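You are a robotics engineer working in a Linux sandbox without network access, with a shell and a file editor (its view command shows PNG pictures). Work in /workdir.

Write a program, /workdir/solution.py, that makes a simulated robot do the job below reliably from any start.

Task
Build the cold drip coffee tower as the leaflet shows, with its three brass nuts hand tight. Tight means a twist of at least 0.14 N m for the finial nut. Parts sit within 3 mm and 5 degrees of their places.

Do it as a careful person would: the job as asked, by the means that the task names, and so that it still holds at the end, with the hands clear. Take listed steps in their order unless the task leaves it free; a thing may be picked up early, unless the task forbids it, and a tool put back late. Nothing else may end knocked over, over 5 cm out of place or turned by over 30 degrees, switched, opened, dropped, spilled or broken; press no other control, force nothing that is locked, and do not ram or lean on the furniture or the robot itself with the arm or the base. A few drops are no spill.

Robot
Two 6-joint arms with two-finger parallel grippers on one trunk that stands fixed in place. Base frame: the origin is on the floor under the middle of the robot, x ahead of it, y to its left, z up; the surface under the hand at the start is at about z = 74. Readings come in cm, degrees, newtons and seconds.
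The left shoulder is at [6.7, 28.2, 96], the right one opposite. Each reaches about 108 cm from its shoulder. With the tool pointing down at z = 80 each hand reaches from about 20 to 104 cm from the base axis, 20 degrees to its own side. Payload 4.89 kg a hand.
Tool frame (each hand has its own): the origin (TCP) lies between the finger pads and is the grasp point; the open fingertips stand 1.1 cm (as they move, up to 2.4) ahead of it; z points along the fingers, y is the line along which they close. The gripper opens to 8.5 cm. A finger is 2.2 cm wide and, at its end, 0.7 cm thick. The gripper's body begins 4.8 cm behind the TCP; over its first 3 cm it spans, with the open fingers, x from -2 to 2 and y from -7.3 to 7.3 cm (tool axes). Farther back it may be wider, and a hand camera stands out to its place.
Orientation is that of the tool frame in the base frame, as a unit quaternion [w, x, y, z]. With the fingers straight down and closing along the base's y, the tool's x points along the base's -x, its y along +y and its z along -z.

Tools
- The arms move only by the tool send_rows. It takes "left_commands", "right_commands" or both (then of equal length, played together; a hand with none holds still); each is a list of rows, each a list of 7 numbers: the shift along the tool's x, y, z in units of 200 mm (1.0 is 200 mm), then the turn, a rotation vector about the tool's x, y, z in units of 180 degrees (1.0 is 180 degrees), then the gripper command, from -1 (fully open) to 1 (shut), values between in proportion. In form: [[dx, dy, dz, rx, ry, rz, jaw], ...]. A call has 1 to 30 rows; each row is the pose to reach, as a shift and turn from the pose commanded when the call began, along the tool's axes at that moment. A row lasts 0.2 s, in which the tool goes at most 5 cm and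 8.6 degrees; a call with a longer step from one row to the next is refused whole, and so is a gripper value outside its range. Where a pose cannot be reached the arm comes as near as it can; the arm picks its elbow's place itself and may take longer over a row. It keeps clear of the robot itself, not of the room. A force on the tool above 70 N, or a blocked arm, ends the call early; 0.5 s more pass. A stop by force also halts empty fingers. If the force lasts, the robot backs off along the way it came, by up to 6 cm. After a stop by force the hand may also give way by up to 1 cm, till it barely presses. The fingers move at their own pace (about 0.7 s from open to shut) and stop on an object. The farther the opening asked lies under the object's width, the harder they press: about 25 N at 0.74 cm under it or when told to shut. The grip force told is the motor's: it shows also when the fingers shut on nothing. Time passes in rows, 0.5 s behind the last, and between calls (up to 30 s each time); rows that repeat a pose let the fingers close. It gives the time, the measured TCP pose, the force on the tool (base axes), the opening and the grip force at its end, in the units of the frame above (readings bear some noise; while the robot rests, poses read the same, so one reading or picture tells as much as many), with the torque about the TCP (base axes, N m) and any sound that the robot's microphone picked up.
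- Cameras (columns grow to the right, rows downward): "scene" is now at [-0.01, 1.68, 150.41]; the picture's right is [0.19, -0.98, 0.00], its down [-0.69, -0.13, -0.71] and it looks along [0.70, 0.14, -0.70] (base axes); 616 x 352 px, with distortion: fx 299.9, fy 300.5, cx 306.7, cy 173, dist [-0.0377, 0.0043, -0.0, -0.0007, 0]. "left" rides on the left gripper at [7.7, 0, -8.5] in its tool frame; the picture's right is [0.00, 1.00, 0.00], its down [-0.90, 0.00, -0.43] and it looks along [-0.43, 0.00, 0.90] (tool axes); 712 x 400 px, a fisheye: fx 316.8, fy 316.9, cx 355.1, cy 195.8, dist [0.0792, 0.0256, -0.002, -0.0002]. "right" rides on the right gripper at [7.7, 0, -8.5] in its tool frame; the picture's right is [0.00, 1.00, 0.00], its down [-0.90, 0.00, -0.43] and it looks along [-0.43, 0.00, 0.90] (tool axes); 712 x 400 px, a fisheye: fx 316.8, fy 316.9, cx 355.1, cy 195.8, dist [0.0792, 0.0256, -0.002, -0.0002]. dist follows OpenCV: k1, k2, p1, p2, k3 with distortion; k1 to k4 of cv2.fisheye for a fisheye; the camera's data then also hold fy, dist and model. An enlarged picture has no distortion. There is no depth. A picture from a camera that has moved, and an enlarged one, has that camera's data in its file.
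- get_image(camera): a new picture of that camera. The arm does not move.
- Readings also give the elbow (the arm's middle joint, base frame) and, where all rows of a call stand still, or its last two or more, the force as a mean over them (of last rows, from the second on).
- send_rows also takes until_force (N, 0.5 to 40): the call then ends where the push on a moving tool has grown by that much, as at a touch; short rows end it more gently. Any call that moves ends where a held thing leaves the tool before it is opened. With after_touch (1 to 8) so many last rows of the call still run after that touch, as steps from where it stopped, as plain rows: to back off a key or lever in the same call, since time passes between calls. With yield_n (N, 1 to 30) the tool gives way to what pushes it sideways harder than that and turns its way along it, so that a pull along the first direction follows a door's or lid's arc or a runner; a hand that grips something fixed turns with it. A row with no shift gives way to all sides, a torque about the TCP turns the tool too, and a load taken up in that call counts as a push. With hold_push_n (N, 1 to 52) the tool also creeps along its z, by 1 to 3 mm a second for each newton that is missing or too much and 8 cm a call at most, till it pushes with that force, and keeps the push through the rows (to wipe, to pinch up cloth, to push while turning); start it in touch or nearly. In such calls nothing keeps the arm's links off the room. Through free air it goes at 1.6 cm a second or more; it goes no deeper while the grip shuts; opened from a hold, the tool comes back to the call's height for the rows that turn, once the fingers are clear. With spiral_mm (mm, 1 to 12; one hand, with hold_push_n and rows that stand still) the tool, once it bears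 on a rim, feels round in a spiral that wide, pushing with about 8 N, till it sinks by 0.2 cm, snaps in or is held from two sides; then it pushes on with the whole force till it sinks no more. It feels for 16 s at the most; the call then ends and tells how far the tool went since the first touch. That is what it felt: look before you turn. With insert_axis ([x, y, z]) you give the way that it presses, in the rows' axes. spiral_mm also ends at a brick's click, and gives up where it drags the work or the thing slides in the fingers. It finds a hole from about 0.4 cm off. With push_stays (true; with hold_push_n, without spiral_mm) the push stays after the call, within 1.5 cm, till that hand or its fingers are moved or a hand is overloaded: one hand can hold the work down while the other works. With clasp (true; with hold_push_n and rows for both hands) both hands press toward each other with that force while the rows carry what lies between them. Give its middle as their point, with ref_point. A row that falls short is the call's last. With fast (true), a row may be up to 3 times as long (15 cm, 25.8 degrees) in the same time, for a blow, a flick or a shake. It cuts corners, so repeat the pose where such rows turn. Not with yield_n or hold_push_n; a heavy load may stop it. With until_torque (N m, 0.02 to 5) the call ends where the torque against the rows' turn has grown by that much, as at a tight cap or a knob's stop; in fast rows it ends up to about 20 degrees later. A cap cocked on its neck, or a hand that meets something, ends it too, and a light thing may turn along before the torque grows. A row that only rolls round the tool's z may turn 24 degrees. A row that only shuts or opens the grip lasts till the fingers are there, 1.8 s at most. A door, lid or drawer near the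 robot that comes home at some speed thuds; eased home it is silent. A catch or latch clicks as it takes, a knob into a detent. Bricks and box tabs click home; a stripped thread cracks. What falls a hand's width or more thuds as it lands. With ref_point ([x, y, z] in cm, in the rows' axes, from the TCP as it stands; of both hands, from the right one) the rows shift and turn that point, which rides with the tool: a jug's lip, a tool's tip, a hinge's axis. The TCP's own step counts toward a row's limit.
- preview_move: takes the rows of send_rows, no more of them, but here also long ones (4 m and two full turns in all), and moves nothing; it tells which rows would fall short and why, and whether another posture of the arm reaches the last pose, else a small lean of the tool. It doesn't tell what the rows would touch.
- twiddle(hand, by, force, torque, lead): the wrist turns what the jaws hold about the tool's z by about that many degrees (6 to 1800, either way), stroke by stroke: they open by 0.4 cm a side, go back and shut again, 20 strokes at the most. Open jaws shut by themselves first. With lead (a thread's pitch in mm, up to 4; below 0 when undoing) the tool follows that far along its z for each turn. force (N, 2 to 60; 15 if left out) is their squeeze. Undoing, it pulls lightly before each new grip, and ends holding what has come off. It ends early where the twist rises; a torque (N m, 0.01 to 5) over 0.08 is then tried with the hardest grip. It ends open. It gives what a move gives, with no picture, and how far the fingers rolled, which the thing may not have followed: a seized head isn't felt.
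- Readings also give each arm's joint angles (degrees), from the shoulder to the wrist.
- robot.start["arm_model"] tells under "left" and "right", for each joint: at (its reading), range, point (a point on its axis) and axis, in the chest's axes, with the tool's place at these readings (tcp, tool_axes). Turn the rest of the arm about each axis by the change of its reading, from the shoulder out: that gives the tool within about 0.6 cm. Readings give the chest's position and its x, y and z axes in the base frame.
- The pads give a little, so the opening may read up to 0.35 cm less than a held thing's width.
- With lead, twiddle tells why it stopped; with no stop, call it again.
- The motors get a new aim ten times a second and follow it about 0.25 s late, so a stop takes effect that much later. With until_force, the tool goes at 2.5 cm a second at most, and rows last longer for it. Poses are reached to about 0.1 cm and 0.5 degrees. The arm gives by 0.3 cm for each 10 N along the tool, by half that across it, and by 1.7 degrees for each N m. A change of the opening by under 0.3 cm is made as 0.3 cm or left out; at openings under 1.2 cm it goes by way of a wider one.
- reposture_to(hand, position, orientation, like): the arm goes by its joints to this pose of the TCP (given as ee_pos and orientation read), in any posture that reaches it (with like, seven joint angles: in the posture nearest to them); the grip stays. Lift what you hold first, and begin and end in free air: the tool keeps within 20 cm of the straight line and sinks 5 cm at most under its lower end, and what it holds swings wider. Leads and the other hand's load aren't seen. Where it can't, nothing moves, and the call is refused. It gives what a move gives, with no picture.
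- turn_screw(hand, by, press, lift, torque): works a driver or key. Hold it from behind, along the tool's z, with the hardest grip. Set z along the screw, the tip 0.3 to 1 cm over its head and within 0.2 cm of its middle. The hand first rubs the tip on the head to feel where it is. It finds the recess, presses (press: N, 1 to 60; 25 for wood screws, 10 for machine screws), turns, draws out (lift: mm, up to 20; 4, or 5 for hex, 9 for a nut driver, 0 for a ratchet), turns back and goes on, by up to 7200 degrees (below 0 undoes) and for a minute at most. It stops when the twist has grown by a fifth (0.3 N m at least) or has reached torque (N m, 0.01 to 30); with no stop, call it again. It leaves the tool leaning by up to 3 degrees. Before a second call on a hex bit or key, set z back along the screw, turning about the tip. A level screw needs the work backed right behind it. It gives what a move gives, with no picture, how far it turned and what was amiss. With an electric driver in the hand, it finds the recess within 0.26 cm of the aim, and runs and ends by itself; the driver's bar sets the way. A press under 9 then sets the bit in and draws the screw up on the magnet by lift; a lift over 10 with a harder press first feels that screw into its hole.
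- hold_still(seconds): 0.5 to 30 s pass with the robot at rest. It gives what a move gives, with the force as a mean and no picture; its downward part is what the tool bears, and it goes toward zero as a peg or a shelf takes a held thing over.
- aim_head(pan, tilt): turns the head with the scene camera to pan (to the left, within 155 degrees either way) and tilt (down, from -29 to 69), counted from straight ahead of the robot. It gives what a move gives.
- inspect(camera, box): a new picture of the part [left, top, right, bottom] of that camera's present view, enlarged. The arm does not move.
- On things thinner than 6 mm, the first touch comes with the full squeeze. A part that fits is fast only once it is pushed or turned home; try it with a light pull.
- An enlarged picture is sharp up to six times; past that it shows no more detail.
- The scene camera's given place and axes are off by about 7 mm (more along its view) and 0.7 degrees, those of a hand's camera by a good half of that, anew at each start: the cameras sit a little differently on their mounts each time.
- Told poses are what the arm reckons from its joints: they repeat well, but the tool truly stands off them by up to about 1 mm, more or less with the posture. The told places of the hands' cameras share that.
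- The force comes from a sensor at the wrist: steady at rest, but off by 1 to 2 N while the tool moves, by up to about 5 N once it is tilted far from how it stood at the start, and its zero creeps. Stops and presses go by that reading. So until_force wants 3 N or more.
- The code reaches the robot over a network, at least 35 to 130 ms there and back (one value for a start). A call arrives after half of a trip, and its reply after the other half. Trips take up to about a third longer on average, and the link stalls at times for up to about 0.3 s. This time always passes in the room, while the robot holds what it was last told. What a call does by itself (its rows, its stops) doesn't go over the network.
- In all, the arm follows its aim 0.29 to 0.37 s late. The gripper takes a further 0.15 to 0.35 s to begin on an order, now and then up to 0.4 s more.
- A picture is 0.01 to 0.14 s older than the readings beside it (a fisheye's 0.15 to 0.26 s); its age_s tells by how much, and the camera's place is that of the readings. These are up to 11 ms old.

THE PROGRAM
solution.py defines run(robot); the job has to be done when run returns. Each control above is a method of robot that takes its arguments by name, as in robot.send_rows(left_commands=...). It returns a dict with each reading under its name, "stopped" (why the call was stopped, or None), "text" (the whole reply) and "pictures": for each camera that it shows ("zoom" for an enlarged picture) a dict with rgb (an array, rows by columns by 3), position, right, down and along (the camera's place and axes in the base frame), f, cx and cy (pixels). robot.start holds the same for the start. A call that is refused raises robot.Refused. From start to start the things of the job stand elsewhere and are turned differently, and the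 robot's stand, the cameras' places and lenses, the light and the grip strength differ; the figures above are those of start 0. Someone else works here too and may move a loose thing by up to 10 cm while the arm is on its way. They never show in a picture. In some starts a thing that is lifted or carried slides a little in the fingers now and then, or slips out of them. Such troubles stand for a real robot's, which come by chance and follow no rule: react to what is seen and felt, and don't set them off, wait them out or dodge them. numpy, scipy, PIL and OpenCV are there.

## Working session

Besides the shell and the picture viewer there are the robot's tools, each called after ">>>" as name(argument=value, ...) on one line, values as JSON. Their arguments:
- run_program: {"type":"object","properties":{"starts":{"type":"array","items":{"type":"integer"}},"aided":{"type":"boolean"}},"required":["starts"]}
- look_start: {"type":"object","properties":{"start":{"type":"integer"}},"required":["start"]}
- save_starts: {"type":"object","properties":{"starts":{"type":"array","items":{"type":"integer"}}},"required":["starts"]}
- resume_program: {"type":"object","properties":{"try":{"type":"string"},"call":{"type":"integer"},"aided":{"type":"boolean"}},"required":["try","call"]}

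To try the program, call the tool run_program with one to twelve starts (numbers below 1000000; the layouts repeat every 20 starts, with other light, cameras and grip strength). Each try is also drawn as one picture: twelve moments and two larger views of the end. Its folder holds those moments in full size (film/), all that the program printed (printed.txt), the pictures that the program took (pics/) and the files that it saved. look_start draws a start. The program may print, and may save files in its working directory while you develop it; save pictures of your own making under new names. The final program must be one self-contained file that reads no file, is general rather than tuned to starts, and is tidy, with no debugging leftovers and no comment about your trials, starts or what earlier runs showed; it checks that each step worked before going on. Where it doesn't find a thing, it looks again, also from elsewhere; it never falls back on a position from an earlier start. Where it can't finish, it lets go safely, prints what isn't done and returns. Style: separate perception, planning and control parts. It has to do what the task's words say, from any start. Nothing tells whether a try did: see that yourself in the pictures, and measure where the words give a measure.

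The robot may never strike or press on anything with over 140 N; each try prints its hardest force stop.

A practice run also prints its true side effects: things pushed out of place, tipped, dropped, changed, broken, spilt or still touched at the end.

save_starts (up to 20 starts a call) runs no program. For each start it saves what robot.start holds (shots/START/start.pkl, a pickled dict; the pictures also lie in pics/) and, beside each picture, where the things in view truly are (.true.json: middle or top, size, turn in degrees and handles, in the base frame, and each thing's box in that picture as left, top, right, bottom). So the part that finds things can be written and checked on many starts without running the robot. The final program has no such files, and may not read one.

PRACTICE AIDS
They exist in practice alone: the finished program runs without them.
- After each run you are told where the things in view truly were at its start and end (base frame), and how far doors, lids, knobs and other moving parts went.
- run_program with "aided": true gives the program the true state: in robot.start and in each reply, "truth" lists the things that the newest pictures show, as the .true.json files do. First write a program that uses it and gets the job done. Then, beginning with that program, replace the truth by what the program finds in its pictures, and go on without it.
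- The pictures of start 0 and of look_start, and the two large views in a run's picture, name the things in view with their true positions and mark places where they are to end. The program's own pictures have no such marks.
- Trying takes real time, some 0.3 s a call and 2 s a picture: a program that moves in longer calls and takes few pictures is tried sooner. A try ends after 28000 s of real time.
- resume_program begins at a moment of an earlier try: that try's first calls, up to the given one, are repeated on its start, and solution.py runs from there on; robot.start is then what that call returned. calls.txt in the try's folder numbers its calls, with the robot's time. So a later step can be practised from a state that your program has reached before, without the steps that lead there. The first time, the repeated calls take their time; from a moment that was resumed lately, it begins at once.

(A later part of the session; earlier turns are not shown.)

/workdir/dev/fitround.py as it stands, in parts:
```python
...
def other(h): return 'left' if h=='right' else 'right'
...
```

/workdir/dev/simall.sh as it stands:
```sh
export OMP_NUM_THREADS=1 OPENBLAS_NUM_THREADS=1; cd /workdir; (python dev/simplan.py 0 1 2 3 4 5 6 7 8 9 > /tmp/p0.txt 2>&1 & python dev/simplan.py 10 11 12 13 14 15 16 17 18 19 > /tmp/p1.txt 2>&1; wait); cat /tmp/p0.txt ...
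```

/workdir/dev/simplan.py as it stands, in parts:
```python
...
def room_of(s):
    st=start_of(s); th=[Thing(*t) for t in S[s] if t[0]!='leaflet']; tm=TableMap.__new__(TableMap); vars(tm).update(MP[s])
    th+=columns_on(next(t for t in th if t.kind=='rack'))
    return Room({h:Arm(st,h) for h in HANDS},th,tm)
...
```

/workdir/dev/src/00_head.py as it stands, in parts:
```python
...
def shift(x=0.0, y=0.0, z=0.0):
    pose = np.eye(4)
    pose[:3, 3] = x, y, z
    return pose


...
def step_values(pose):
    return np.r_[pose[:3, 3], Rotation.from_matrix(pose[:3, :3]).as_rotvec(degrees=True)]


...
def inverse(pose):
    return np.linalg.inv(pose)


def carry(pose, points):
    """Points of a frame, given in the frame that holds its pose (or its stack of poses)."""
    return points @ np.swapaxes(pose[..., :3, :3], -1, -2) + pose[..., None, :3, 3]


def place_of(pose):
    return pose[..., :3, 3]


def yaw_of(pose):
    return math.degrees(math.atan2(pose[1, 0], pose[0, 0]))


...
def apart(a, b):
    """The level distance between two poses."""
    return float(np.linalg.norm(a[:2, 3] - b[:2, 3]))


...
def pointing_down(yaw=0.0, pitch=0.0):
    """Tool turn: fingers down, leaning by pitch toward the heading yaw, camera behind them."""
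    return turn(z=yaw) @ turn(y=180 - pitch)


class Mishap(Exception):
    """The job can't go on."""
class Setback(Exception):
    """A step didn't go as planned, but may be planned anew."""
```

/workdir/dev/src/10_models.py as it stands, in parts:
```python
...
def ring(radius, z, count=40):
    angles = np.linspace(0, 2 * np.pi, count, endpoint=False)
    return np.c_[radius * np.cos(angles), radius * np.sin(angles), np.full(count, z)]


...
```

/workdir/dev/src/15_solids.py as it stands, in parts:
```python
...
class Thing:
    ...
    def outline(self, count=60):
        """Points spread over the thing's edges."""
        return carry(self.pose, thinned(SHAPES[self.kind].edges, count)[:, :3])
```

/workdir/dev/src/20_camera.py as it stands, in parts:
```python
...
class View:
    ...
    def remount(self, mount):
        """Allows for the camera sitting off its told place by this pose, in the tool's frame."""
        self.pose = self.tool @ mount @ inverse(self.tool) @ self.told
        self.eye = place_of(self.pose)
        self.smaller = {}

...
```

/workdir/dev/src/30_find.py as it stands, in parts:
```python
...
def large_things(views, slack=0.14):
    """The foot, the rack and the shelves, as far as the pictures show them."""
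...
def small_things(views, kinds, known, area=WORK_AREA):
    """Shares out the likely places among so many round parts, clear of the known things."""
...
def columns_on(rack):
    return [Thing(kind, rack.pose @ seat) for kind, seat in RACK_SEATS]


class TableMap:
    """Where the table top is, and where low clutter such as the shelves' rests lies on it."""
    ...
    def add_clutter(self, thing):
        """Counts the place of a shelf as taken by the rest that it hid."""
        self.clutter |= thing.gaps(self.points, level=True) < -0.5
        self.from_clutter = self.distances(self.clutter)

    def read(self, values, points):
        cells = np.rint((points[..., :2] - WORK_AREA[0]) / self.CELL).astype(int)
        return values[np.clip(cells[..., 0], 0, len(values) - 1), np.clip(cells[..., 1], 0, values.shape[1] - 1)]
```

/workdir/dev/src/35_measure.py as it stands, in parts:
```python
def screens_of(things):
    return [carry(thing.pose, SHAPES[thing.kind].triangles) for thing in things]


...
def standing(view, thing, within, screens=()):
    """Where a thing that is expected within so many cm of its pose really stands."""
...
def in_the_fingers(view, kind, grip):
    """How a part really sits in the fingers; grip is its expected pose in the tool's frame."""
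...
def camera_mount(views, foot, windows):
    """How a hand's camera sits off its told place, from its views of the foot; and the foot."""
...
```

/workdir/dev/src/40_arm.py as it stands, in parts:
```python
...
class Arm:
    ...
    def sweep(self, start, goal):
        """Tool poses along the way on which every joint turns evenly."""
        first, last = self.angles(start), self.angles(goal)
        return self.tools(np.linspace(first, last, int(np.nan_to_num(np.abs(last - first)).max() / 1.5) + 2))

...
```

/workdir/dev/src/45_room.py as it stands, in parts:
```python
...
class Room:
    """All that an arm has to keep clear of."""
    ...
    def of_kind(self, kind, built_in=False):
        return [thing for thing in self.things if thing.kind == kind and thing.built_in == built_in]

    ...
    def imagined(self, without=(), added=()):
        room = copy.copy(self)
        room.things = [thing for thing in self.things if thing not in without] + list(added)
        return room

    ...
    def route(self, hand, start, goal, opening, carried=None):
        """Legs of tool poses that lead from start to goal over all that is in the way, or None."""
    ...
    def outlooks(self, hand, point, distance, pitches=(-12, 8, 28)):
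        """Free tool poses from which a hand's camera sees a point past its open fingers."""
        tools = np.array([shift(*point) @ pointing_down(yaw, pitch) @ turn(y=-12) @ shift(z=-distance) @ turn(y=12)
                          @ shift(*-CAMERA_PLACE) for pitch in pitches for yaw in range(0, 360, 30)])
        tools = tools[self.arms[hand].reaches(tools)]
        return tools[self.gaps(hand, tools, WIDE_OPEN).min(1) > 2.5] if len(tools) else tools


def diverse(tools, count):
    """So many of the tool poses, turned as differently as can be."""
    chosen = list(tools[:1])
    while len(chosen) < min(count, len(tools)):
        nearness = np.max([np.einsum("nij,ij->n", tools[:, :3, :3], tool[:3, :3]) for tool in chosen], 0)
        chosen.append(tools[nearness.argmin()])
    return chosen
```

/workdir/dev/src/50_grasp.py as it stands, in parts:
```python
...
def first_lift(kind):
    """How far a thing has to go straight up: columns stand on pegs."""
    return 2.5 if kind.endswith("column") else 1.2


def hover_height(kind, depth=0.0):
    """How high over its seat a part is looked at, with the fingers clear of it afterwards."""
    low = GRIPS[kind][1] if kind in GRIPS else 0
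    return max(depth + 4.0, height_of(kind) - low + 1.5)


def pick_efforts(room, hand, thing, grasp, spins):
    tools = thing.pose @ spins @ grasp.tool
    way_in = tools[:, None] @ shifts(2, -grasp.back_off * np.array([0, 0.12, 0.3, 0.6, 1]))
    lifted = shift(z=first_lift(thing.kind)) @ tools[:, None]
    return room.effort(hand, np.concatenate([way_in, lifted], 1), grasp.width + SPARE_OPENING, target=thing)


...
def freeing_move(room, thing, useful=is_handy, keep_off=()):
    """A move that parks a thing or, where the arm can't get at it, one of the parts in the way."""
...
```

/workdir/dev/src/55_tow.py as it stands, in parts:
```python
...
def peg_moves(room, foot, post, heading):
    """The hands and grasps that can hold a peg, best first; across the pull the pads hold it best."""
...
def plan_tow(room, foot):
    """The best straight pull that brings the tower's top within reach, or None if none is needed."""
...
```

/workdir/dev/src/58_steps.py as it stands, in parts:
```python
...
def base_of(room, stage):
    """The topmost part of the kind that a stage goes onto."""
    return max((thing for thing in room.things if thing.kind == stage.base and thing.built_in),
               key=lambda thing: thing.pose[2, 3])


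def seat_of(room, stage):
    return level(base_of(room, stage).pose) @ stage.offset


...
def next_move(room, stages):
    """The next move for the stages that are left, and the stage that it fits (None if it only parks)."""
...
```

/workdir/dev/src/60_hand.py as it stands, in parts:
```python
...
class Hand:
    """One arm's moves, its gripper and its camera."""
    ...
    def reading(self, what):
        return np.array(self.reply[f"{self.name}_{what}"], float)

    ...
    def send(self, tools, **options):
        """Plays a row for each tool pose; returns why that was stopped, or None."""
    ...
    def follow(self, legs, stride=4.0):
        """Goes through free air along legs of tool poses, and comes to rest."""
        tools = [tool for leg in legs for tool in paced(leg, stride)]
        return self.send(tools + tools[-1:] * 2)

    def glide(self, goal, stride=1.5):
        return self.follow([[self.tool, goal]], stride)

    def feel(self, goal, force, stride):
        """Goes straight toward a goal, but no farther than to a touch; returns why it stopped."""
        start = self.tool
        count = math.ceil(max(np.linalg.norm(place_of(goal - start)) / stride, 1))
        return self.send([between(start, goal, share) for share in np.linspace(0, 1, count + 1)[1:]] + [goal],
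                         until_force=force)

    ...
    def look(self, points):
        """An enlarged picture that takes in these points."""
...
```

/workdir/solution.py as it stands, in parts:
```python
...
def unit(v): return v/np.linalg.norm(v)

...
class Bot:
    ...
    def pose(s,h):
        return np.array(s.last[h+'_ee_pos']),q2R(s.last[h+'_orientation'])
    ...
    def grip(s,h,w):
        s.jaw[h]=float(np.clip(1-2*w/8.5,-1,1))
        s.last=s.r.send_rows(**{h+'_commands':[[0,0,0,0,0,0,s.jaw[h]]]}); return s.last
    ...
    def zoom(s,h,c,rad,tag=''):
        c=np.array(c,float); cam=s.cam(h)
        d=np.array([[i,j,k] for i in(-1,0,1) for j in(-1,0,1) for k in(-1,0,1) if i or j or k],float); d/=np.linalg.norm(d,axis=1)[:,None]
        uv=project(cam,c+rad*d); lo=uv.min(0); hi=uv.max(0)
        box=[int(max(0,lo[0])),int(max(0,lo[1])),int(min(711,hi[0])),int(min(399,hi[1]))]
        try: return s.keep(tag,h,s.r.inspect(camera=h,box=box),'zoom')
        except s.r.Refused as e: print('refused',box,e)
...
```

```bash
cd /workdir/dev/src && cat > 70_job.py <<'E'


# ======================================================================================
# The job
# ======================================================================================

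SURVEY = (("left", 58, -90), ("left", 42, 90), ("left", 22, 90), ("right", 0, -90), ("right", -20, -90),
          ("right", -38, 90))
TOUCH = 5.0


class Builder:
    def __init__(self, robot):
        self.hands = {name: Hand(robot, name) for name in HANDS}
        self.arms = {name: Arm(robot.start, name) for name in HANDS}
        self.room = None
        self.stages = list(LEAFLET)

    # ---- getting about

    def travel(self, hand, goal, held=None):
        """Takes a hand, and the thing that it holds, to a pose."""
        if self.room is None:
            legs = [self.arms[hand.name].sweep(hand.tool, goal)]
        elif held:
            legs = self.room.imagined([held]).route(hand.name, hand.tool, goal, hand.width,
                                                    carry(inverse(hand.tool), held.outline(80)))
        else:
            legs = self.room.route(hand.name, hand.tool, goal, max(hand.opening, hand.width))
        if legs is None:
            raise Setback(f"the {hand.name} arm finds no free way")
        stop = hand.follow(legs, 2.5 if held else 4.0)
        if stop:
            raise Setback(stop)

    def send_home(self, hand):
        if apart(hand.tool, HOMES[hand.name]) > 1:
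            self.travel(hand, HOMES[hand.name])

    def turn_to(self, name):
        """The hand of this name, with the other one out of its way."""
        self.send_home(self.hands[HANDS[name == "left"]])
        return self.hands[name]

    # ---- looking

    def survey(self):
        views = []
        for name, y, yaw in SURVEY:
            hand = self.turn_to(name)
            self.travel(hand, shift(83, y, 116) @ pointing_down(yaw, -12) @ shift(*-CAMERA_PLACE))
            views.append((hand, hand.zoom([155, 0, 555, 240])))
        return views

    def calibrate(self, foot):
        for name in HANDS[::-1]:
            hand, views = self.turn_to(name), []
            middle = place_of(foot.pose) + 2 * UP
            near, far = (self.room.outlooks(name, middle, distance, (-12, 8, 28, 45)) for distance in (28, 42))
            for tool in diverse(near, 3) + diverse(far[::-1], 2):
                self.travel(hand, tool)
                views.append(hand.look(foot.outline()))
            hand.mount, seen = camera_mount(views, foot, (1.5, 1.0, 0.6, 0.4, 0.25, 0.15, 0.1, 0.07))
            foot.pose = seen.pose

    def take_stock(self):
        pictures = self.survey()
        views = [view for _, view in pictures]
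        self.furnish(views, large_things(views, slack=0.9))
        self.calibrate(self.room.of_kind("foot")[0])
        for hand, view in pictures:
            view.remount(hand.mount)
        large = large_things(views)
        self.furnish(views, large + small_things(views, SMALL_STOCK, large))

    def furnish(self, views, things):
        columns = [column for thing in things if thing.kind == "rack" for column in columns_on(thing)]
        self.room = Room(self.arms, things + columns, TableMap(views, things))

    def screens(self, thing, extra=()):
        near = [other for other in self.room.things if other is not thing and apart(other.pose, thing.pose) < 12]
        return screens_of(near + list(extra))

    def confirm(self, hand, thing, within):
        """Looks at a thing and notes where it really stands."""
        view = hand.look(thing.outline())
        seen = standing(view, thing, within, self.screens(thing))
        thing.pose = seen.pose
        return seen

    # ---- handling

    def take(self, move):
        hand, thing, grasp = self.turn_to(move.hand), move.thing, move.grasp
        above = move.spin @ grasp.tool @ shift(z=-grasp.back_off)
        hand.opening = grasp.width + SPARE_OPENING
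        self.travel(hand, thing.pose @ above)
        self.confirm(hand, thing, 1.0)
        hand.glide(thing.pose @ above)
        stop = hand.feel(thing.pose @ move.spin @ grasp.tool, TOUCH, 0.4)
        if not stop:
            hand.grip(grasp.width - 1.0)
        if stop or abs(hand.width - grasp.width) > 0.4:
            hand.grip(grasp.width + SPARE_OPENING)
            hand.glide(thing.pose @ above)
            raise Setback(f"the fingers didn't get hold of the {thing.kind}")
        return hand

    def bring(self, move, hover):
        """Picks a thing up and holds it over its seat."""
        hand, thing = self.take(move), move.thing
        if thing.kind == "shelf" and thing.pose[2, 3] > TABLE_Z + 0.4:
            self.room.table.add_clutter(thing)
        hand.glide(shift(z=first_lift(thing.kind)) @ hand.tool, 0.5)
        thing.pose = hand.tool @ inverse(move.grasp.tool)
        self.travel(hand, shift(z=hover) @ move.seat @ move.grasp.tool, thing)
        thing.pose = hand.tool @ inverse(move.grasp.tool)
        return hand

    def lower(self, hand, goal, depth):
        """Lowers what a hand holds till it bears; returns how high over the goal that was."""
        hand.glide(shift(z=depth + 1.5) @ goal)
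        hand.feel(shift(z=-0.6) @ goal, TOUCH, 0.12)
        return hand.tool[2, 3] - goal[2, 3]

    def let_go(self, hand, move, hover):
        hand.grip(move.grasp.width + RELEASE_OPENING)
        hand.glide(shift(z=hover) @ hand.tool, 1.0)

    def park(self, move):
        thing, hover = move.thing, hover_height(move.thing.kind)
        hand = self.bring(move, hover)
        held = in_the_fingers(hand.look(thing.outline()), thing.kind, inverse(move.grasp.tool))
        self.lower(hand, move.seat @ inverse(held.pose) @ hand.tool, 0)
        thing.pose = move.seat
        self.let_go(hand, move, hover)
        self.confirm(hand, thing, 1.0)

    def fit(self, move, stage):
        thing, base = move.thing, base_of(self.room, stage)
        spin = inverse(seat_of(self.room, stage)) @ move.seat
        if thing.kind == "shelf":
            hand = self.turn_to(move.hand)
            self.travel(hand, shift(z=stage.hover) @ move.seat @ move.grasp.tool)
            self.confirm(hand, base, 0.5)
        hand = self.bring(move, stage.hover)
        view = hand.look(np.r_[thing.outline(), carry(move.seat, ring(3.5, 0))])
        held = in_the_fingers(view, thing.kind, inverse(move.grasp.tool))
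        thing.pose = held.pose
        if thing.kind != "shelf":
            base.pose = standing(view, base, 0.5, self.screens(base)).pose
        seat = seat_of(self.room, stage) @ spin
        proud = self.lower(hand, seat @ inverse(held.pose) @ hand.tool, stage.depth)
        if thing.kind == "nut":
            self.tighten(hand)
        elif proud > 0.3:
            raise Mishap(f"the {thing.kind} doesn't go home")
        thing.pose, thing.built_in = seat, True
        self.stages = [other for other in self.stages if other is not stage]
        self.let_go(hand, move, stage.hover)
        self.confirm(hand, thing, 0.4)

    def tighten(self, hand):
        for _ in range(4):
            hand.reply = hand.robot.twiddle(hand=hand.name, by=720, lead=1.0, torque=0.2)
            print(hand.reply["text"])

    def draw(self, foot, tow):
        move, leg = tow_move(self.room, foot, tow)
        hand = self.take(move)
        hand.send([pose @ move.spin @ move.grasp.tool for pose in leg])
        foot.pose = leg[-1]
        hand.grip(move.grasp.width + SPARE_OPENING)
        hand.glide(hand.tool @ shift(z=-move.grasp.back_off))
        self.confirm(hand, foot, 1.5)

    # ---- the steps

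    def site_foot(self):
        foot, drawn_by = self.room.of_kind("foot")[0], 0
        while (tow := plan_tow(self.room, foot)) is not None:
            if tow.in_the_way:
                self.park(freeing_move(self.room, tow.in_the_way[0], keep_off=tow.path))
            else:
                self.draw(foot, tow)
                drawn_by += 1
        if drawn_by > 1:
            self.calibrate(foot)
        foot.built_in = True

    def build(self):
        self.take_stock()
        self.site_foot()
        while self.stages:
            move, stage = next_move(self.room, self.stages)
            if stage:
                self.fit(move, stage)
            else:
                self.park(move)
        for hand in self.hands.values():
            self.send_home(hand)


def run(robot):
    builder = Builder(robot)
    try:
        builder.build()
    except (Mishap, Setback, robot.Refused) as trouble:
        print("Not done:", trouble)
E
cat >> 55_tow.py <<'E'


def tow_move(room, foot, tow):
    """How to hold the peg for the next few cm of a tow, and the foot's poses on that leg."""
    leg = tow.path[:11]
    then = Thing("foot", leg[-1])
    for move in peg_moves(room, foot, tow.post, unit((leg[-1] @ tow.post - leg[0] @ tow.post)[:2, 3])):
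        if np.isfinite(pick_efforts(room.imagined([foot], [then]), move.hand, then, move.grasp, move.spin[None])[0]):
            return move, leg
    raise Mishap("no arm can draw the foot nearer")
E
cat > /workdir/dev/debug.py <<'E'


# ---- development hooks
import pickle as _pk, time as _time, traceback as _tb
np.set_printoptions(suppress=True, precision=2, linewidth=200)
_LOG = []
_state = {"n": 0, "pic": None, "t0": _time.process_time()}


def _sv(T):
    return step_values(T)


def _p(*a):
    print(*a, flush=True)


def _wrap(owner, name, after=None, before=None):
    inner = getattr(owner, name) if not isinstance(owner, dict) else owner[name]

    def outer(*a, **k):
        if before: before(*a, **k)
        r = inner(*a, **k)
        if after: after(r, *a, **k)
        return r
    if isinstance(owner, dict): owner[name] = outer
    else: setattr(owner, name, outer)


class _Spy:
    def __init__(s, robot):
        s.r, s.start, s.Refused = robot, robot.start, robot.Refused

    def __getattr__(s, name):
        def call(**k):
            r = getattr(s.r, name)(**k)
            _state["n"] += 1
            if r.get("truth"): _state["truth"] = r["truth"]
            _state["t"] = r.get("time_s", _state.get("t"))
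            if r.get("stopped") and "as was asked" not in r["stopped"]: _p("   STOP", _state["n"], name, r["stopped"])
            return r
        return call


def _zoomed(view, hand, box):
    view.n = _state["n"]
    _LOG.append(dict(what="view", n=view.n, hand=hand.name, tool=view.tool, width=hand.width, mount=hand.mount,
                     told=view.told, truth=_state.pop("truth", None)))


def _stood(r, view, thing, within, screens=()):
    d = _sv(inverse(thing.pose) @ r.pose)
    _LOG.append(dict(what="standing", n=view.n, kind=thing.kind, prior=thing.pose, pose=r.pose, score=r.score, within=within,
                     built=thing.built_in, things=[(t.kind, t.pose, t.built_in, t is thing) for t in _state["b"].room.things]))
    _p(f"   see#{view.n} {thing.kind} at {place_of(r.pose)} moved {place_of(r.pose - thing.pose)} rot {d[3:]} score {r.score:.2f}")


def _held(r, view, kind, grip):
    d = _sv(inverse(view.tool) @ r.pose @ inverse(grip))
    _LOG.append(dict(what="held", n=view.n, kind=kind, prior=view.tool @ grip, pose=r.pose, score=r.score))
    _p(f"   held#{view.n} {kind} slip {d} score {r.score:.2f}")


def _mounted(r, views, foot, *a):
    _LOG.append(dict(what="mount", ns=[v.n for v in views], prior=foot.pose, mount=r[0], pose=r[1].pose))
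    _p(f"   mount {[v.n for v in views]} {_sv(shift(*-CAMERA_PLACE) @ r[0] @ shift(*CAMERA_PLACE))} foot {place_of(r[1].pose)} {yaw_of(r[1].pose):.2f} score {r[1].score:.2f}")


def _felt(r, hand, goal, force, stride):
    _p(f"   feel#{_state['n']} {'touch' if r else 'free'} off {place_of(hand.tool - goal)} F {hand.reading('contact_force')} T {hand.reading('ft_torque')}")


def _gripped(r, hand, opening):
    _p(f"   grip {opening:.2f} -> {hand.width:.2f} {hand.reading('grasp_force'):.0f}N F {hand.reading('contact_force')}")


def _moving(b, move, stage=None):
    _p(f"[{_state['n']} t={_state['t']:.0f} cpu={_time.process_time() - _state['t0']:.0f}] {'FIT' if stage else 'PARK'} {move.thing.kind} {move.hand} pitch {move.grasp.pitch} from {place_of(move.thing.pose)} to {place_of(move.seat)}")


def _followed(r, hand, legs, stride=4.0):
    d = _sv(inverse(legs[-1][-1]) @ hand.tool)
    if np.abs(d[:3]).max() > 0.08 or np.abs(d[3:]).max() > 0.3: _p(f"   follow#{_state['n']} miss {d}")


_G = globals()
_wrap(Hand, "zoom", _zoomed)
_wrap(Hand, "feel", _felt)
_wrap(Hand, "grip", _gripped)
_wrap(Hand, "follow", _followed)
_wrap(_G, "standing", _stood)
_wrap(_G, "in_the_fingers", _held)
_wrap(_G, "camera_mount", _mounted)
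_wrap(Builder, "fit", before=_moving)
_wrap(Builder, "park", before=_moving)
_wrap(Builder, "draw", before=lambda b, foot, tow: _p(f"[{_state['n']}] TOW from {place_of(foot.pose)} toward {place_of(tow.path[-1])}"))
_wrap(Builder, "__init__", lambda r, b, robot: _state.update(b=b))
_wrap(Builder, "take_stock", lambda r, b: _p("stock", " ".join(f"{t.kind[:6]}{place_of(t.pose)[:2].round()}{t.score:.2f}" for t in b.room.things if "column" not in t.kind)))
_run = run


def run(robot):
    try:
        _run(_Spy(robot))
    except Exception:
        _tb.print_exc()
    finally:
        _pk.dump(_LOG, open("log.pkl", "wb"))
E
cat > /workdir/dev/build.sh <<'E'
cd /workdir; if [ "$1" = final ]; then cat dev/src/*.py > solution.py; else cat dev/src/*.py dev/debug.py > solution.py; fi; python -c "exec(open('solution.py').read())" && wc -l solution.py
E
cd /workdir && bash dev/build.sh && cat > /tmp/t.py <<'E'
exec(open('/workdir/dev/simplan.py').read().split("if __name__")[0])
for s in range(20):
    room=room_of(s); foot=room.of_kind('foot')[0]
    print(s,place_of(foot.pose).round(),[[len(room.outlooks(h,place_of(foot.pose)+2*UP,d,(-12,8,28,45))) for d in (28,42)] for h in HANDS])
E
python /tmp/t.py; bash dev/simall.sh | cut -c1-330
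```

```text
1792 solution.py
0 [82. 18. 74.] [[35, 28], [11, 9]]
1 [81.  7. 74.] [[33, 25], [21, 16]]
2 [79.  8. 74.] [[35, 26], [22, 17]]
3 [82. -0. 74.] [[29, 20], [28, 20]]
4 [80. 23. 74.] [[38, 29], [9, 8]]
5 [85.  9. 74.] [[28, 21], [13, 10]]
6 [88.  5. 74.] [[24, 17], [14, 11]]
7 [82. 16. 74.] [[36, 27], [10, 9]]
8 [87.  4. 74.] [[23, 18], [18, 14]]
9 [86. 19. 74.] [[30, 23], [8, 8]]
10 [101.   3.  74.] [[7, 7], [5, 7]]
11 [77. 14. 74.] [[39, 29], [18, 15]]
12 [83. 11. 74.] [[33, 24], [14, 11]]
13 [80. 24. 74.] [[36, 29], [8, 8]]
14 [77. 20. 74.] [[38, 31], [13, 10]]
15 [86. 20. 74.] [[31, 23], [7, 8]]
16 [77. 15. 74.] [[39, 31], [18, 15]]
17 [82.  3. 74.] [[31, 20], [24, 20]]
18 [81.  3. 74.] [[32, 20], [25, 20]]
19 [90.  9. 74.] [[23, 17], [11, 9]]
0 8 park filter disc park nut Tl Tl [82. 18.]->[75. 11.] cara:l funn:l long:r long:r15 long:r15 shel:l filt:l15 filt:l15 barr:r15 spre:l stud:r stud:l15 stud:l15 shel:l20 nut:l NUT:l15 nut:l NUT:l15 nut:l valv:r15 wate:r15 lid:l15
1 6 park filter disc Tl Tl [81.  7.]->[72.  1.] cara:l funn:l long:r long:r long:r shel:l filt:l filt:r15 barr:r spre:r stud:r stud:r stud:r shel:l nut:l nut:r nut:l valv:r wate:r30 lid:r15
2 5 Tl Tl [79.  8.]->[72.  6.] cara:l15 funn:l long:r long:r15 long:r15 shel:l filt:l filt:r15 barr:r spre:r stud:r stud:r stud:r15 shel:l nut:l nut:l NUT:l30 nut:l valv:r15 wate:r30 lid:r15
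3 5 Tl Tl [82. -0.]->[73. -1.] cara:l funn:l long:r long:r long:r shel:l filt:l filt:l15 barr:r spre:r stud:r stud:r stud:r15 shel:l nut:l NUT:l-38 nut:l NUT:l-38 nut:l valv:r wate:r30 lid:r15
4 7 park nut Tl Tl Tl [80. 23.]->[68. 15.] cara:l funn:l long:r long:r long:r shel:l filt:l filt:r15 barr:l15 spre:l stud:l stud:r stud:r15 shel:l nut:l nut:r NUT:r30 nut:l valv:l wate:l15 lid:r30
5 6 park nut Tr15 Tr15 Tr15 [85.  9.]->[72.  8.] cara:l funn:l long:r long:r long:r15 shel:l filt:l filt:l-15 barr:r15 spre:r stud:r stud:r stud:r15 shel:l nut:l nut:r nut:l valv:r15 wate:r30 lid:r15
6 8 park valve Tl Tl Tl [88.  5.]->[76.  5.] cara:l funn:l long:r long:r long:r15 shel:l filt:l filt:r30 barr:r spre:r stud:r stud:r stud:r15 shel:l nut:l NUT:l15 nut:l NUT:l15 nut:l valv:r15 WATER:l-45 wate:r15 lid:l15
7 7 park nut Tl Tl [82. 16.]->[74. 12.] cara:l15 funn:l long:r long:r15 long:r15 shel:l filt:l filt:r15 barr:l spre:r15 stud:r stud:r15 stud:l15 shel:l nut:l nut:r NUT:r15 nut:l VALVE:r-38 valv:r15 wate:l15 lid:l15
8 11 park nut park nut Tr Tr Tr Tr [87.  4.]->[74. -8.] cara:l funn:l long:r long:r long:r shel:l filt:l filt:r15 barr:r WATER:r30 STUDD:r15 STUDD:r STUDD:r SPREA:r-45 spre:r stud:r stud:l stud:r shel:l nut:r nut:l NUT:l15 nut:r valv:r wate:r lid:r15
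9 8 park filter disc park lid Tl Tl Tl [86. 19.]->[74. 11.] cara:l funn:l15 long:r long:r15 long:r15 shel:l filt:l filt:r15 barr:r15 spre:r15 stud:r stud:r15 stud:r30 shel:l nut:l nut:r NUT:l15 nut:l valv:r15 WATER:l-52 wate:l15 lid:l15
10 8 park nut park nut park water glass Tl15 Tl15 Tl Tr Tr [101.   3.]->[77.  1.] cara:l funn:l long:r long:r long:r15 shel:l filt:l filt:r15 STUDD:r STUDD:r STUDD:r BARRE:r-52 barr:l spre:r stud:r stud:r stud:r15 shel:l nut:r nut:r NUT:r30 nut:l valv:r15 wate:r15 lid:r15
11 5 Tl [77. 14.]->[75. 10.] cara:l funn:l long:r long:r long:r15 shel:l filt:l filt:l15 barr:r15 spre:r15 stud:r stud:r15 stud:r30 shel:l nut:l nut:r NUT:r15 nut:l valv:r15 wate:r30 lid:r30
12 7 park barrel Tl Tl [83. 11.]->[74.  9.] cara:l funn:l long:r long:r long:r15 shel:l filt:l filt:r15 barr:r spre:l stud:r stud:r15 stud:r15 shel:l nut:r NUT:l15 nut:l NUT:r15 nut:l valv:r15 WATER:l-45 wate:r15 lid:r30
13 9 park filter disc Tl Tl [80. 24.]->[72. 20.] cara:l funn:l long:r long:l long:l15 shel:l filt:l filt:l15 barr:r30 spre:r15 stud:l15 stud:l15 stud:l30 shel:l NUT:l15 nut:l NUT:r30 nut:l NUT:r15 nut:l VALVE:l-45 valv:l wate:r30 lid:r30
14 8 park barrel park nut Tl Tl [77. 20.]->[69. 15.] cara:l funn:l long:r long:l15 long:r shel:l filt:l filt:r15 barr:r spre:r15 stud:r stud:l stud:r15 shel:l nut:r NUT:l15 nut:l NUT:r-15 nut:l valv:l15 wate:r15 lid:l30
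15 8 park nut park valve Tl Tl Tl [86. 20.]->[75.  9.] cara:l funn:l long:r long:r15 long:r15 shel:l filt:l filt:r15 barr:r30 spre:l stud:r stud:r15 stud:r30 shel:l nut:l nut:r NUT:r15 nut:l valv:l wate:l30 LID:r-45 lid:r30
16 6 park filter disc Tl [77. 15.]->[74. 11.] cara:l funn:l long:r long:r15 long:r shel:l filt:l filt:r15 barr:r spre:r15 stud:r stud:r15 stud:r30 shel:l nut:l nut:l NUT:r30 nut:l valv:r30 WATER:r-52 wate:l15 lid:r30
17 7 Tl Tl Tl [82.  3.]->[72. -0.] cara:l funn:l long:r long:r long:r shel:l filt:l filt:r15 barr:r30 spre:r stud:r stud:r stud:r15 shel:l nut:r NUT:l15 nut:l NUT:l15 nut:l valv:r WATER:r-52 wate:r lid:r15
18 7 park nut park valve Tr Tr [81.  3.]->[74. -4.] cara:l funn:l long:r long:r long:r shel:l filt:l filt:r barr:r30 spre:r15 stud:r stud:r stud:r shel:l nut:l nut:r NUT:l30 nut:r valv:r WATER:r-45 wate:r lid:r15
19 8 park nut park nut park nut Tr15 Tr15 Tl Tl [90.  9.]->[72.  3.] cara:l funn:l long:r long:r long:r shel:l filt:l filt:r15 barr:r spre:r stud:r stud:r stud:r shel:l nut:r nut:r NUT:l15 nut:l valv:r15 wate:r15 lid:r15
```

>>> run_program(starts=[1,17], aided=true)

```text
start 1: the program ran to its end; ended at 635 s after 222 calls; force stops 0; side effects: none; picture: runs/014_start1/film.png
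truly, at the start (base frame, cm): tower foot middle [80.5, 7.8, 75.7], turned 5.0 degrees; long column middle [88.1, -27.9, 82.2], turned -74.0 degrees; studded column middle [82.4, -29.6, 81.2], turned -74.0 degrees; long column middle [89.6, -32.9, 82.2], turned -74.0 degrees; studded column middle [83.8, -34.6, 81.2], turned -74.0 degrees; long column middle [91.1, -37.9, 82.2], turned -74.0 degrees; studded column middle [85.3, -39.6, 81.2], turned -74.0 degrees; tower shelf middle [73.8, 28.0, 76.0], turned 86.0 degrees; tower shelf middle [93.2, 26.2, 76.0], turned -93.0 degrees; carafe middle [86.5, 52.5, 78.0], turned 9.0 degrees; carafe funnel middle [77.0, 47.4, 75.0], turned -25.0 degrees; filter holder middle [88.7, 40.2, 75.5], turned 80.0 degrees; filter disc middle [65.8, 9.0, 75.1], turned -90.0 degrees; amber grounds barrel middle [86.7, -14.8, 76.9], turned 121.0 degrees; drip spreader middle [68.7, -38.2, 74.8], turned -71.0 degrees; drip valve middle [69.1, -10.6, 75.7], turned -46.0 degrees
truly, at the end (base frame, cm): tower foot middle [71.5, 2.0, 75.7], turned 0.0 degrees; long column middle [71.5, 7.3, 83.2], turned 0.0 degrees; studded column middle [82.4, -29.6, 81.2], turned -74.0 degrees; long column middle [66.0, -2.0, 83.2], turned 0.0 degrees; studded column middle [83.8, -34.6, 81.2], turned -74.0 degrees; long column middle [76.8, -2.1, 83.2], turned 0.0 degrees; studded column middle [85.3, -39.6, 81.2], turned -74.0 degrees; tower shelf middle [74.0, 28.2, 76.0], turned 87.0 degrees; tower shelf middle [93.2, 26.2, 76.0], turned -93.0 degrees; carafe middle [71.5, 1.1, 80.0], turned -31.0 degrees; carafe funnel middle [71.5, 1.1, 84.1], turned -75.0 degrees; filter holder middle [71.1, 1.1, 86.4], turned 51.0 degrees; filter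 disc middle [71.2, -28.4, 75.1], turned -106.0 degrees; amber grounds barrel middle [86.7, -14.8, 76.9], turned 121.0 degrees; drip spreader middle [68.7, -38.2, 74.8], turned -71.0 degrees; drip valve middle [69.1, -10.6, 75.7], turned -46.0 degrees
2 long column at [71.55  7.42 76.05] moved [ 0.03  0.02 -0.01] rot [-0.02 -0.02  0.09] score 0.92
[182 t=522 cpu=29] FIT shelf left pitch 0 from [75.54 27.91 75.36] to [71.49  1.16 87.86]
   follow#183 miss [-0.1   0.1  -0.22  0.11  0.23 -0.34]
   see#185 foot at [71.62  1.1  74.07] moved [ 0.13 -0.06  0.01] rot [-0.   -0.   -0.09] score 0.66
   see#187 shelf at [75.51 27.99 75.45] moved [-0.03  0.08  0.09] rot [-0.15 -0.18 -0.11] score 0.94
   follow#188 miss [ 0.04  0.    0.01 -0.62 -0.11  0.08]
   feel#189 free off [0.04 0.04 0.04] F [ 0.1  0.5 -0.4] T [-0.07  0.01  0.02]
   grip 5.30 -> 6.20 34N F [-0.2  0.4 -0.2]
   STOP 191 send_rows stopped in row 8 (left hand): the held thing left the tool; the commanded pose is now the measured one
   held#193 shelf slip [ 0.66  0.01  0.29 -0.01 -0.1   0.04] score 0.18
   feel#196 free off [ 0.08 -0.03  0.05] F [-0.3  1.1 -0.2] T [-0.14 -0.05  0.03]
   grip 7.20 -> 7.20 0N F [-0.6  1.2 -0.2]
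   see#199 shelf at [71.21  0.66 87.87] moved [-0.41 -0.44 -0.  ] rot [ 0.   -0.    0.04] score 0.24
[199 t=574 cpu=30] FIT filter holder left pitch 0 from [88.9 40.3 74. ] to [71.21  0.66 87.57]
   follow#200 miss [ 0.12  0.05  0.05 -0.25  0.21  0.13]
   see#201 filter holder at [88.89 40.26 74.01] moved [-0.01 -0.04  0.01] rot [ 0.   -0.01 -0.  ] score 0.87
   follow#202 miss [-0.03  0.   -0.    0.26 -0.32 -0.21]
   feel#203 free off [-0.    0.    0.02] F [-0.3  0.5 -0.4] T [-0.05 -0.03  0.02]
   grip 5.00 -> 5.95 33N F [-0.3  0.7 -0.1]
   held#208 filter holder slip [-0.04  0.01 -0.06  0.01  0.97  0.01] score 0.69
   see#208 shelf at [70.79  0.94 87.87] moved [-0.42  0.28  0.  ] rot [-0.    0.   -0.66] score 0.17
   feel#211 free off [0.01 0.   0.02] F [-0.6  1.1 -0.7] T [-0.15 -0.09  0.01]
   grip 6.90 -> 6.96 0N F [-0.7  0.9 -0.5]
   see#214 filter holder at [70.8   1.38 87.57] moved [0.01 0.44 0.  ] rot [-0. -0.  0.] score 0.13
[214 t=612 cpu=30] FIT filter disc right pitch 15 from [ 73.64 -23.63  74.01] to [70.8   1.38 89.47]
   follow#215 miss [-0.22  0.02 -0.19 -0.34  0.23  0.23]
   see#217 filter disc at [ 73.63 -23.63  74.03] moved [-0.    0.    0.02] rot [ 0.   -0.01  0.  ] score 0.65
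   follow#218 miss [ 0.01  0.    0.02 -0.33  0.1  -0.14]
   feel#219 free off [ 0.08 -0.08  0.09] F [ 0.8 -1.6  0.9] T [0.23 0.13 0.07]
   grip 0.20 -> 0.16 0N F [ 1.2 -1.9  1.1]
   grip 2.60 -> 2.64 0N F [ 0.9 -1.7  1.1]
   follow#222 miss [ 0.    0.01  0.07 -0.33 -0.03 -0.26]
Not done: the fingers didn't get hold of the filter disc

start 17: the program ran to its end; ended at 842 s after 294 calls; force stops 0; side effects: cd shelf0 is still touched; picture: runs/014_start17/film.png
truly, at the start (base frame, cm): tower foot middle [82.6, 3.4, 75.7], turned -89.0 degrees; long column middle [87.2, -25.9, 82.2], turned -87.0 degrees; studded column middle [81.2, -26.1, 81.2], turned -87.0 degrees; long column middle [87.4, -31.1, 82.2], turned -87.0 degrees; studded column middle [81.4, -31.3, 81.2], turned -87.0 degrees; long column middle [87.7, -36.3, 82.2], turned -87.0 degrees; studded column middle [81.7, -36.5, 81.2], turned -87.0 degrees; tower shelf middle [68.1, 29.6, 75.7], turned 107.0 degrees; tower shelf middle [87.5, 23.7, 76.0], turned -94.0 degrees; carafe middle [94.7, 38.8, 78.0], turned 153.0 degrees; carafe funnel middle [82.8, 35.8, 75.0], turned -4.0 degrees; filter holder middle [71.7, 45.1, 75.5], turned -179.0 degrees; filter disc middle [82.7, -11.4, 75.1], turned -69.0 degrees; amber grounds barrel middle [104.7, -32.5, 76.9], turned -59.0 degrees; drip spreader middle [77.9, -45.9, 74.8], turned 67.0 degrees; drip valve middle [62.1, -12.6, 75.7], turned 101.0 degrees
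truly, at the end (base frame, cm): tower foot middle [74.2, 1.2, 75.7], turned -48.0 degrees; long column middle [67.6, 2.5, 83.3], turned -138.0 degrees; studded column middle [78.1, 4.7, 95.2], turned -48.0 degrees; long column middle [78.1, 4.7, 83.3], turned 42.0 degrees; studded column middle [67.6, 2.5, 95.2], turned -48.0 degrees; long column middle [74.8, -5.5, 83.3], turned -48.0 degrees; studded column middle [74.8, -5.5, 95.2], turned -48.0 degrees; tower shelf middle [74.6, 1.7, 100.7], turned -48.0 degrees; tower shelf middle [74.6, 1.6, 88.4], turned -48.0 degrees; carafe middle [73.5, 0.6, 80.0], turned 126.0 degrees; carafe funnel middle [73.5, 0.6, 84.1], turned -82.0 degrees; filter holder middle [73.4, 0.6, 89.1], turned 153.0 degrees; filter disc middle [73.5, 0.7, 90.5], turned -87.0 degrees; amber grounds barrel middle [73.3, 0.6, 92.7], turned -26.0 degrees; drip spreader middle [73.3, 0.6, 95.8], turned 89.0 degrees; drip valve middle [62.1, -12.6, 75.7], turned 101.0 degrees
5.  ] to [67.54  2.55 89.  ]
   follow#252 miss [-0.03  0.14  0.08 -0.01  0.32 -0.51]
   see#253 studded column at [ 81.46 -31.42  75.  ] moved [ 0.06 -0.1   0.  ] rot [0.02 0.   0.43] score 0.81
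   follow#254 miss [ 0.09 -0.01 -0.02  0.02 -0.16  0.49]
   feel#255 free off [-0.01 -0.05  0.02] F [-0.7  0.4  0.4] T [-0.04 -0.1   0.04]
   grip 1.00 -> 2.00 26N F [-0.7  0.   0.6]
   follow#259 miss [ 0.01 -0.01 -0.05 -0.09 -0.21 -0.39]
   held#260 studded column slip [ 0.07  0.02 -0.01 -0.23  0.48  0.08] score 0.84
   see#260 shelf at [73.52  0.61 87.81] moved [0.04 0.   0.  ] rot [ 0.    0.   -0.03] score 0.94
   feel#262 touch off [ 0.03 -0.02  0.64] F [-1.3  0.8  0.7] T [-0.08 -0.21  0.  ]
   grip 2.90 -> 2.88 0N F [-1.3  0.9  0.2]
   see#265 studded column at [67.59  2.48 89.01] moved [ 0.01 -0.07  0.01] rot [ 0.01  0.01 -0.62] score 0.82
[265 t=751 cpu=34] FIT studded column right pitch 15 from [ 81.22 -26.13  75.  ] to [78.17  4.79 89.01]
   follow#266 miss [-0.07 -0.01  0.11 -0.32  0.18 -0.04]
   see#267 studded column at [ 81.31 -26.15  75.  ] moved [ 0.09 -0.03  0.  ] rot [-0.   -0.01  1.15] score 0.83
   follow#268 miss [-0.    0.08 -0.04  0.09 -0.29  0.14]
   feel#269 free off [-0.02 -0.09 -0.02] F [-0.8 -0.1 -1. ] T [-0.02 -0.15  0.  ]
   grip 1.00 -> 2.00 26N F [-1.1 -0.2 -1.1]
   follow#273 miss [ 0.01 -0.03 -0.01  0.13  0.02  0.34]
   held#274 studded column slip [-0.23  0.03  0.09 -0.14  0.12  0.12] score 0.82
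   see#274 shelf at [73.46  0.62 87.81] moved [-0.06  0.    0.01] rot [ 0.   -0.    0.13] score 0.99
   follow#275 miss [-0.09  0.    0.05 -0.15  0.09  0.09]
   feel#276 touch off [0.03 0.03 0.59] F [-0.6  1.1  0.5] T [ 0.01 -0.18 -0.01]
   grip 2.90 -> 2.88 0N F [-1.2  0.6 -0.1]
   see#279 studded column at [78.08  4.74 89.02] moved [-0.02 -0.06  0.01] rot [-0.02  0.    0.19] score 0.89
[279 t=791 cpu=34] FIT shelf left pitch 0 from [69.65 29.98 74.97] to [73.46  0.62 99.01]
   follow#280 miss [-0.32 -0.13 -0.33  0.11  0.34 -0.34]
   see#282 shelf at [73.53  0.58 87.79] moved [ 0.07 -0.04 -0.02] rot [-0.    0.01 -0.08] score 0.95
   see#285 shelf at [69.57 29.97 74.99] moved [-0.09 -0.01  0.02] rot [-0.01 -0.19  0.02] score 0.96
   feel#287 free off [ 0.03 -0.06 -0.05] F [ 0.  -0.5 -0.5] T [ 0.08  0.   -0.01]
   grip 5.30 -> 6.21 25N F [ 0.  -0.6 -0.4]
   held#292 shelf slip [-0.1  -0.02 -0.02  0.22  0.1   0.18] score 0.82
   feel#294 touch off [0.03 0.05 1.66] F [-0.2 -0.2  0.5] T [ 0.08 -0.08 -0.02]
Not done: the shelf doesn't go home
```

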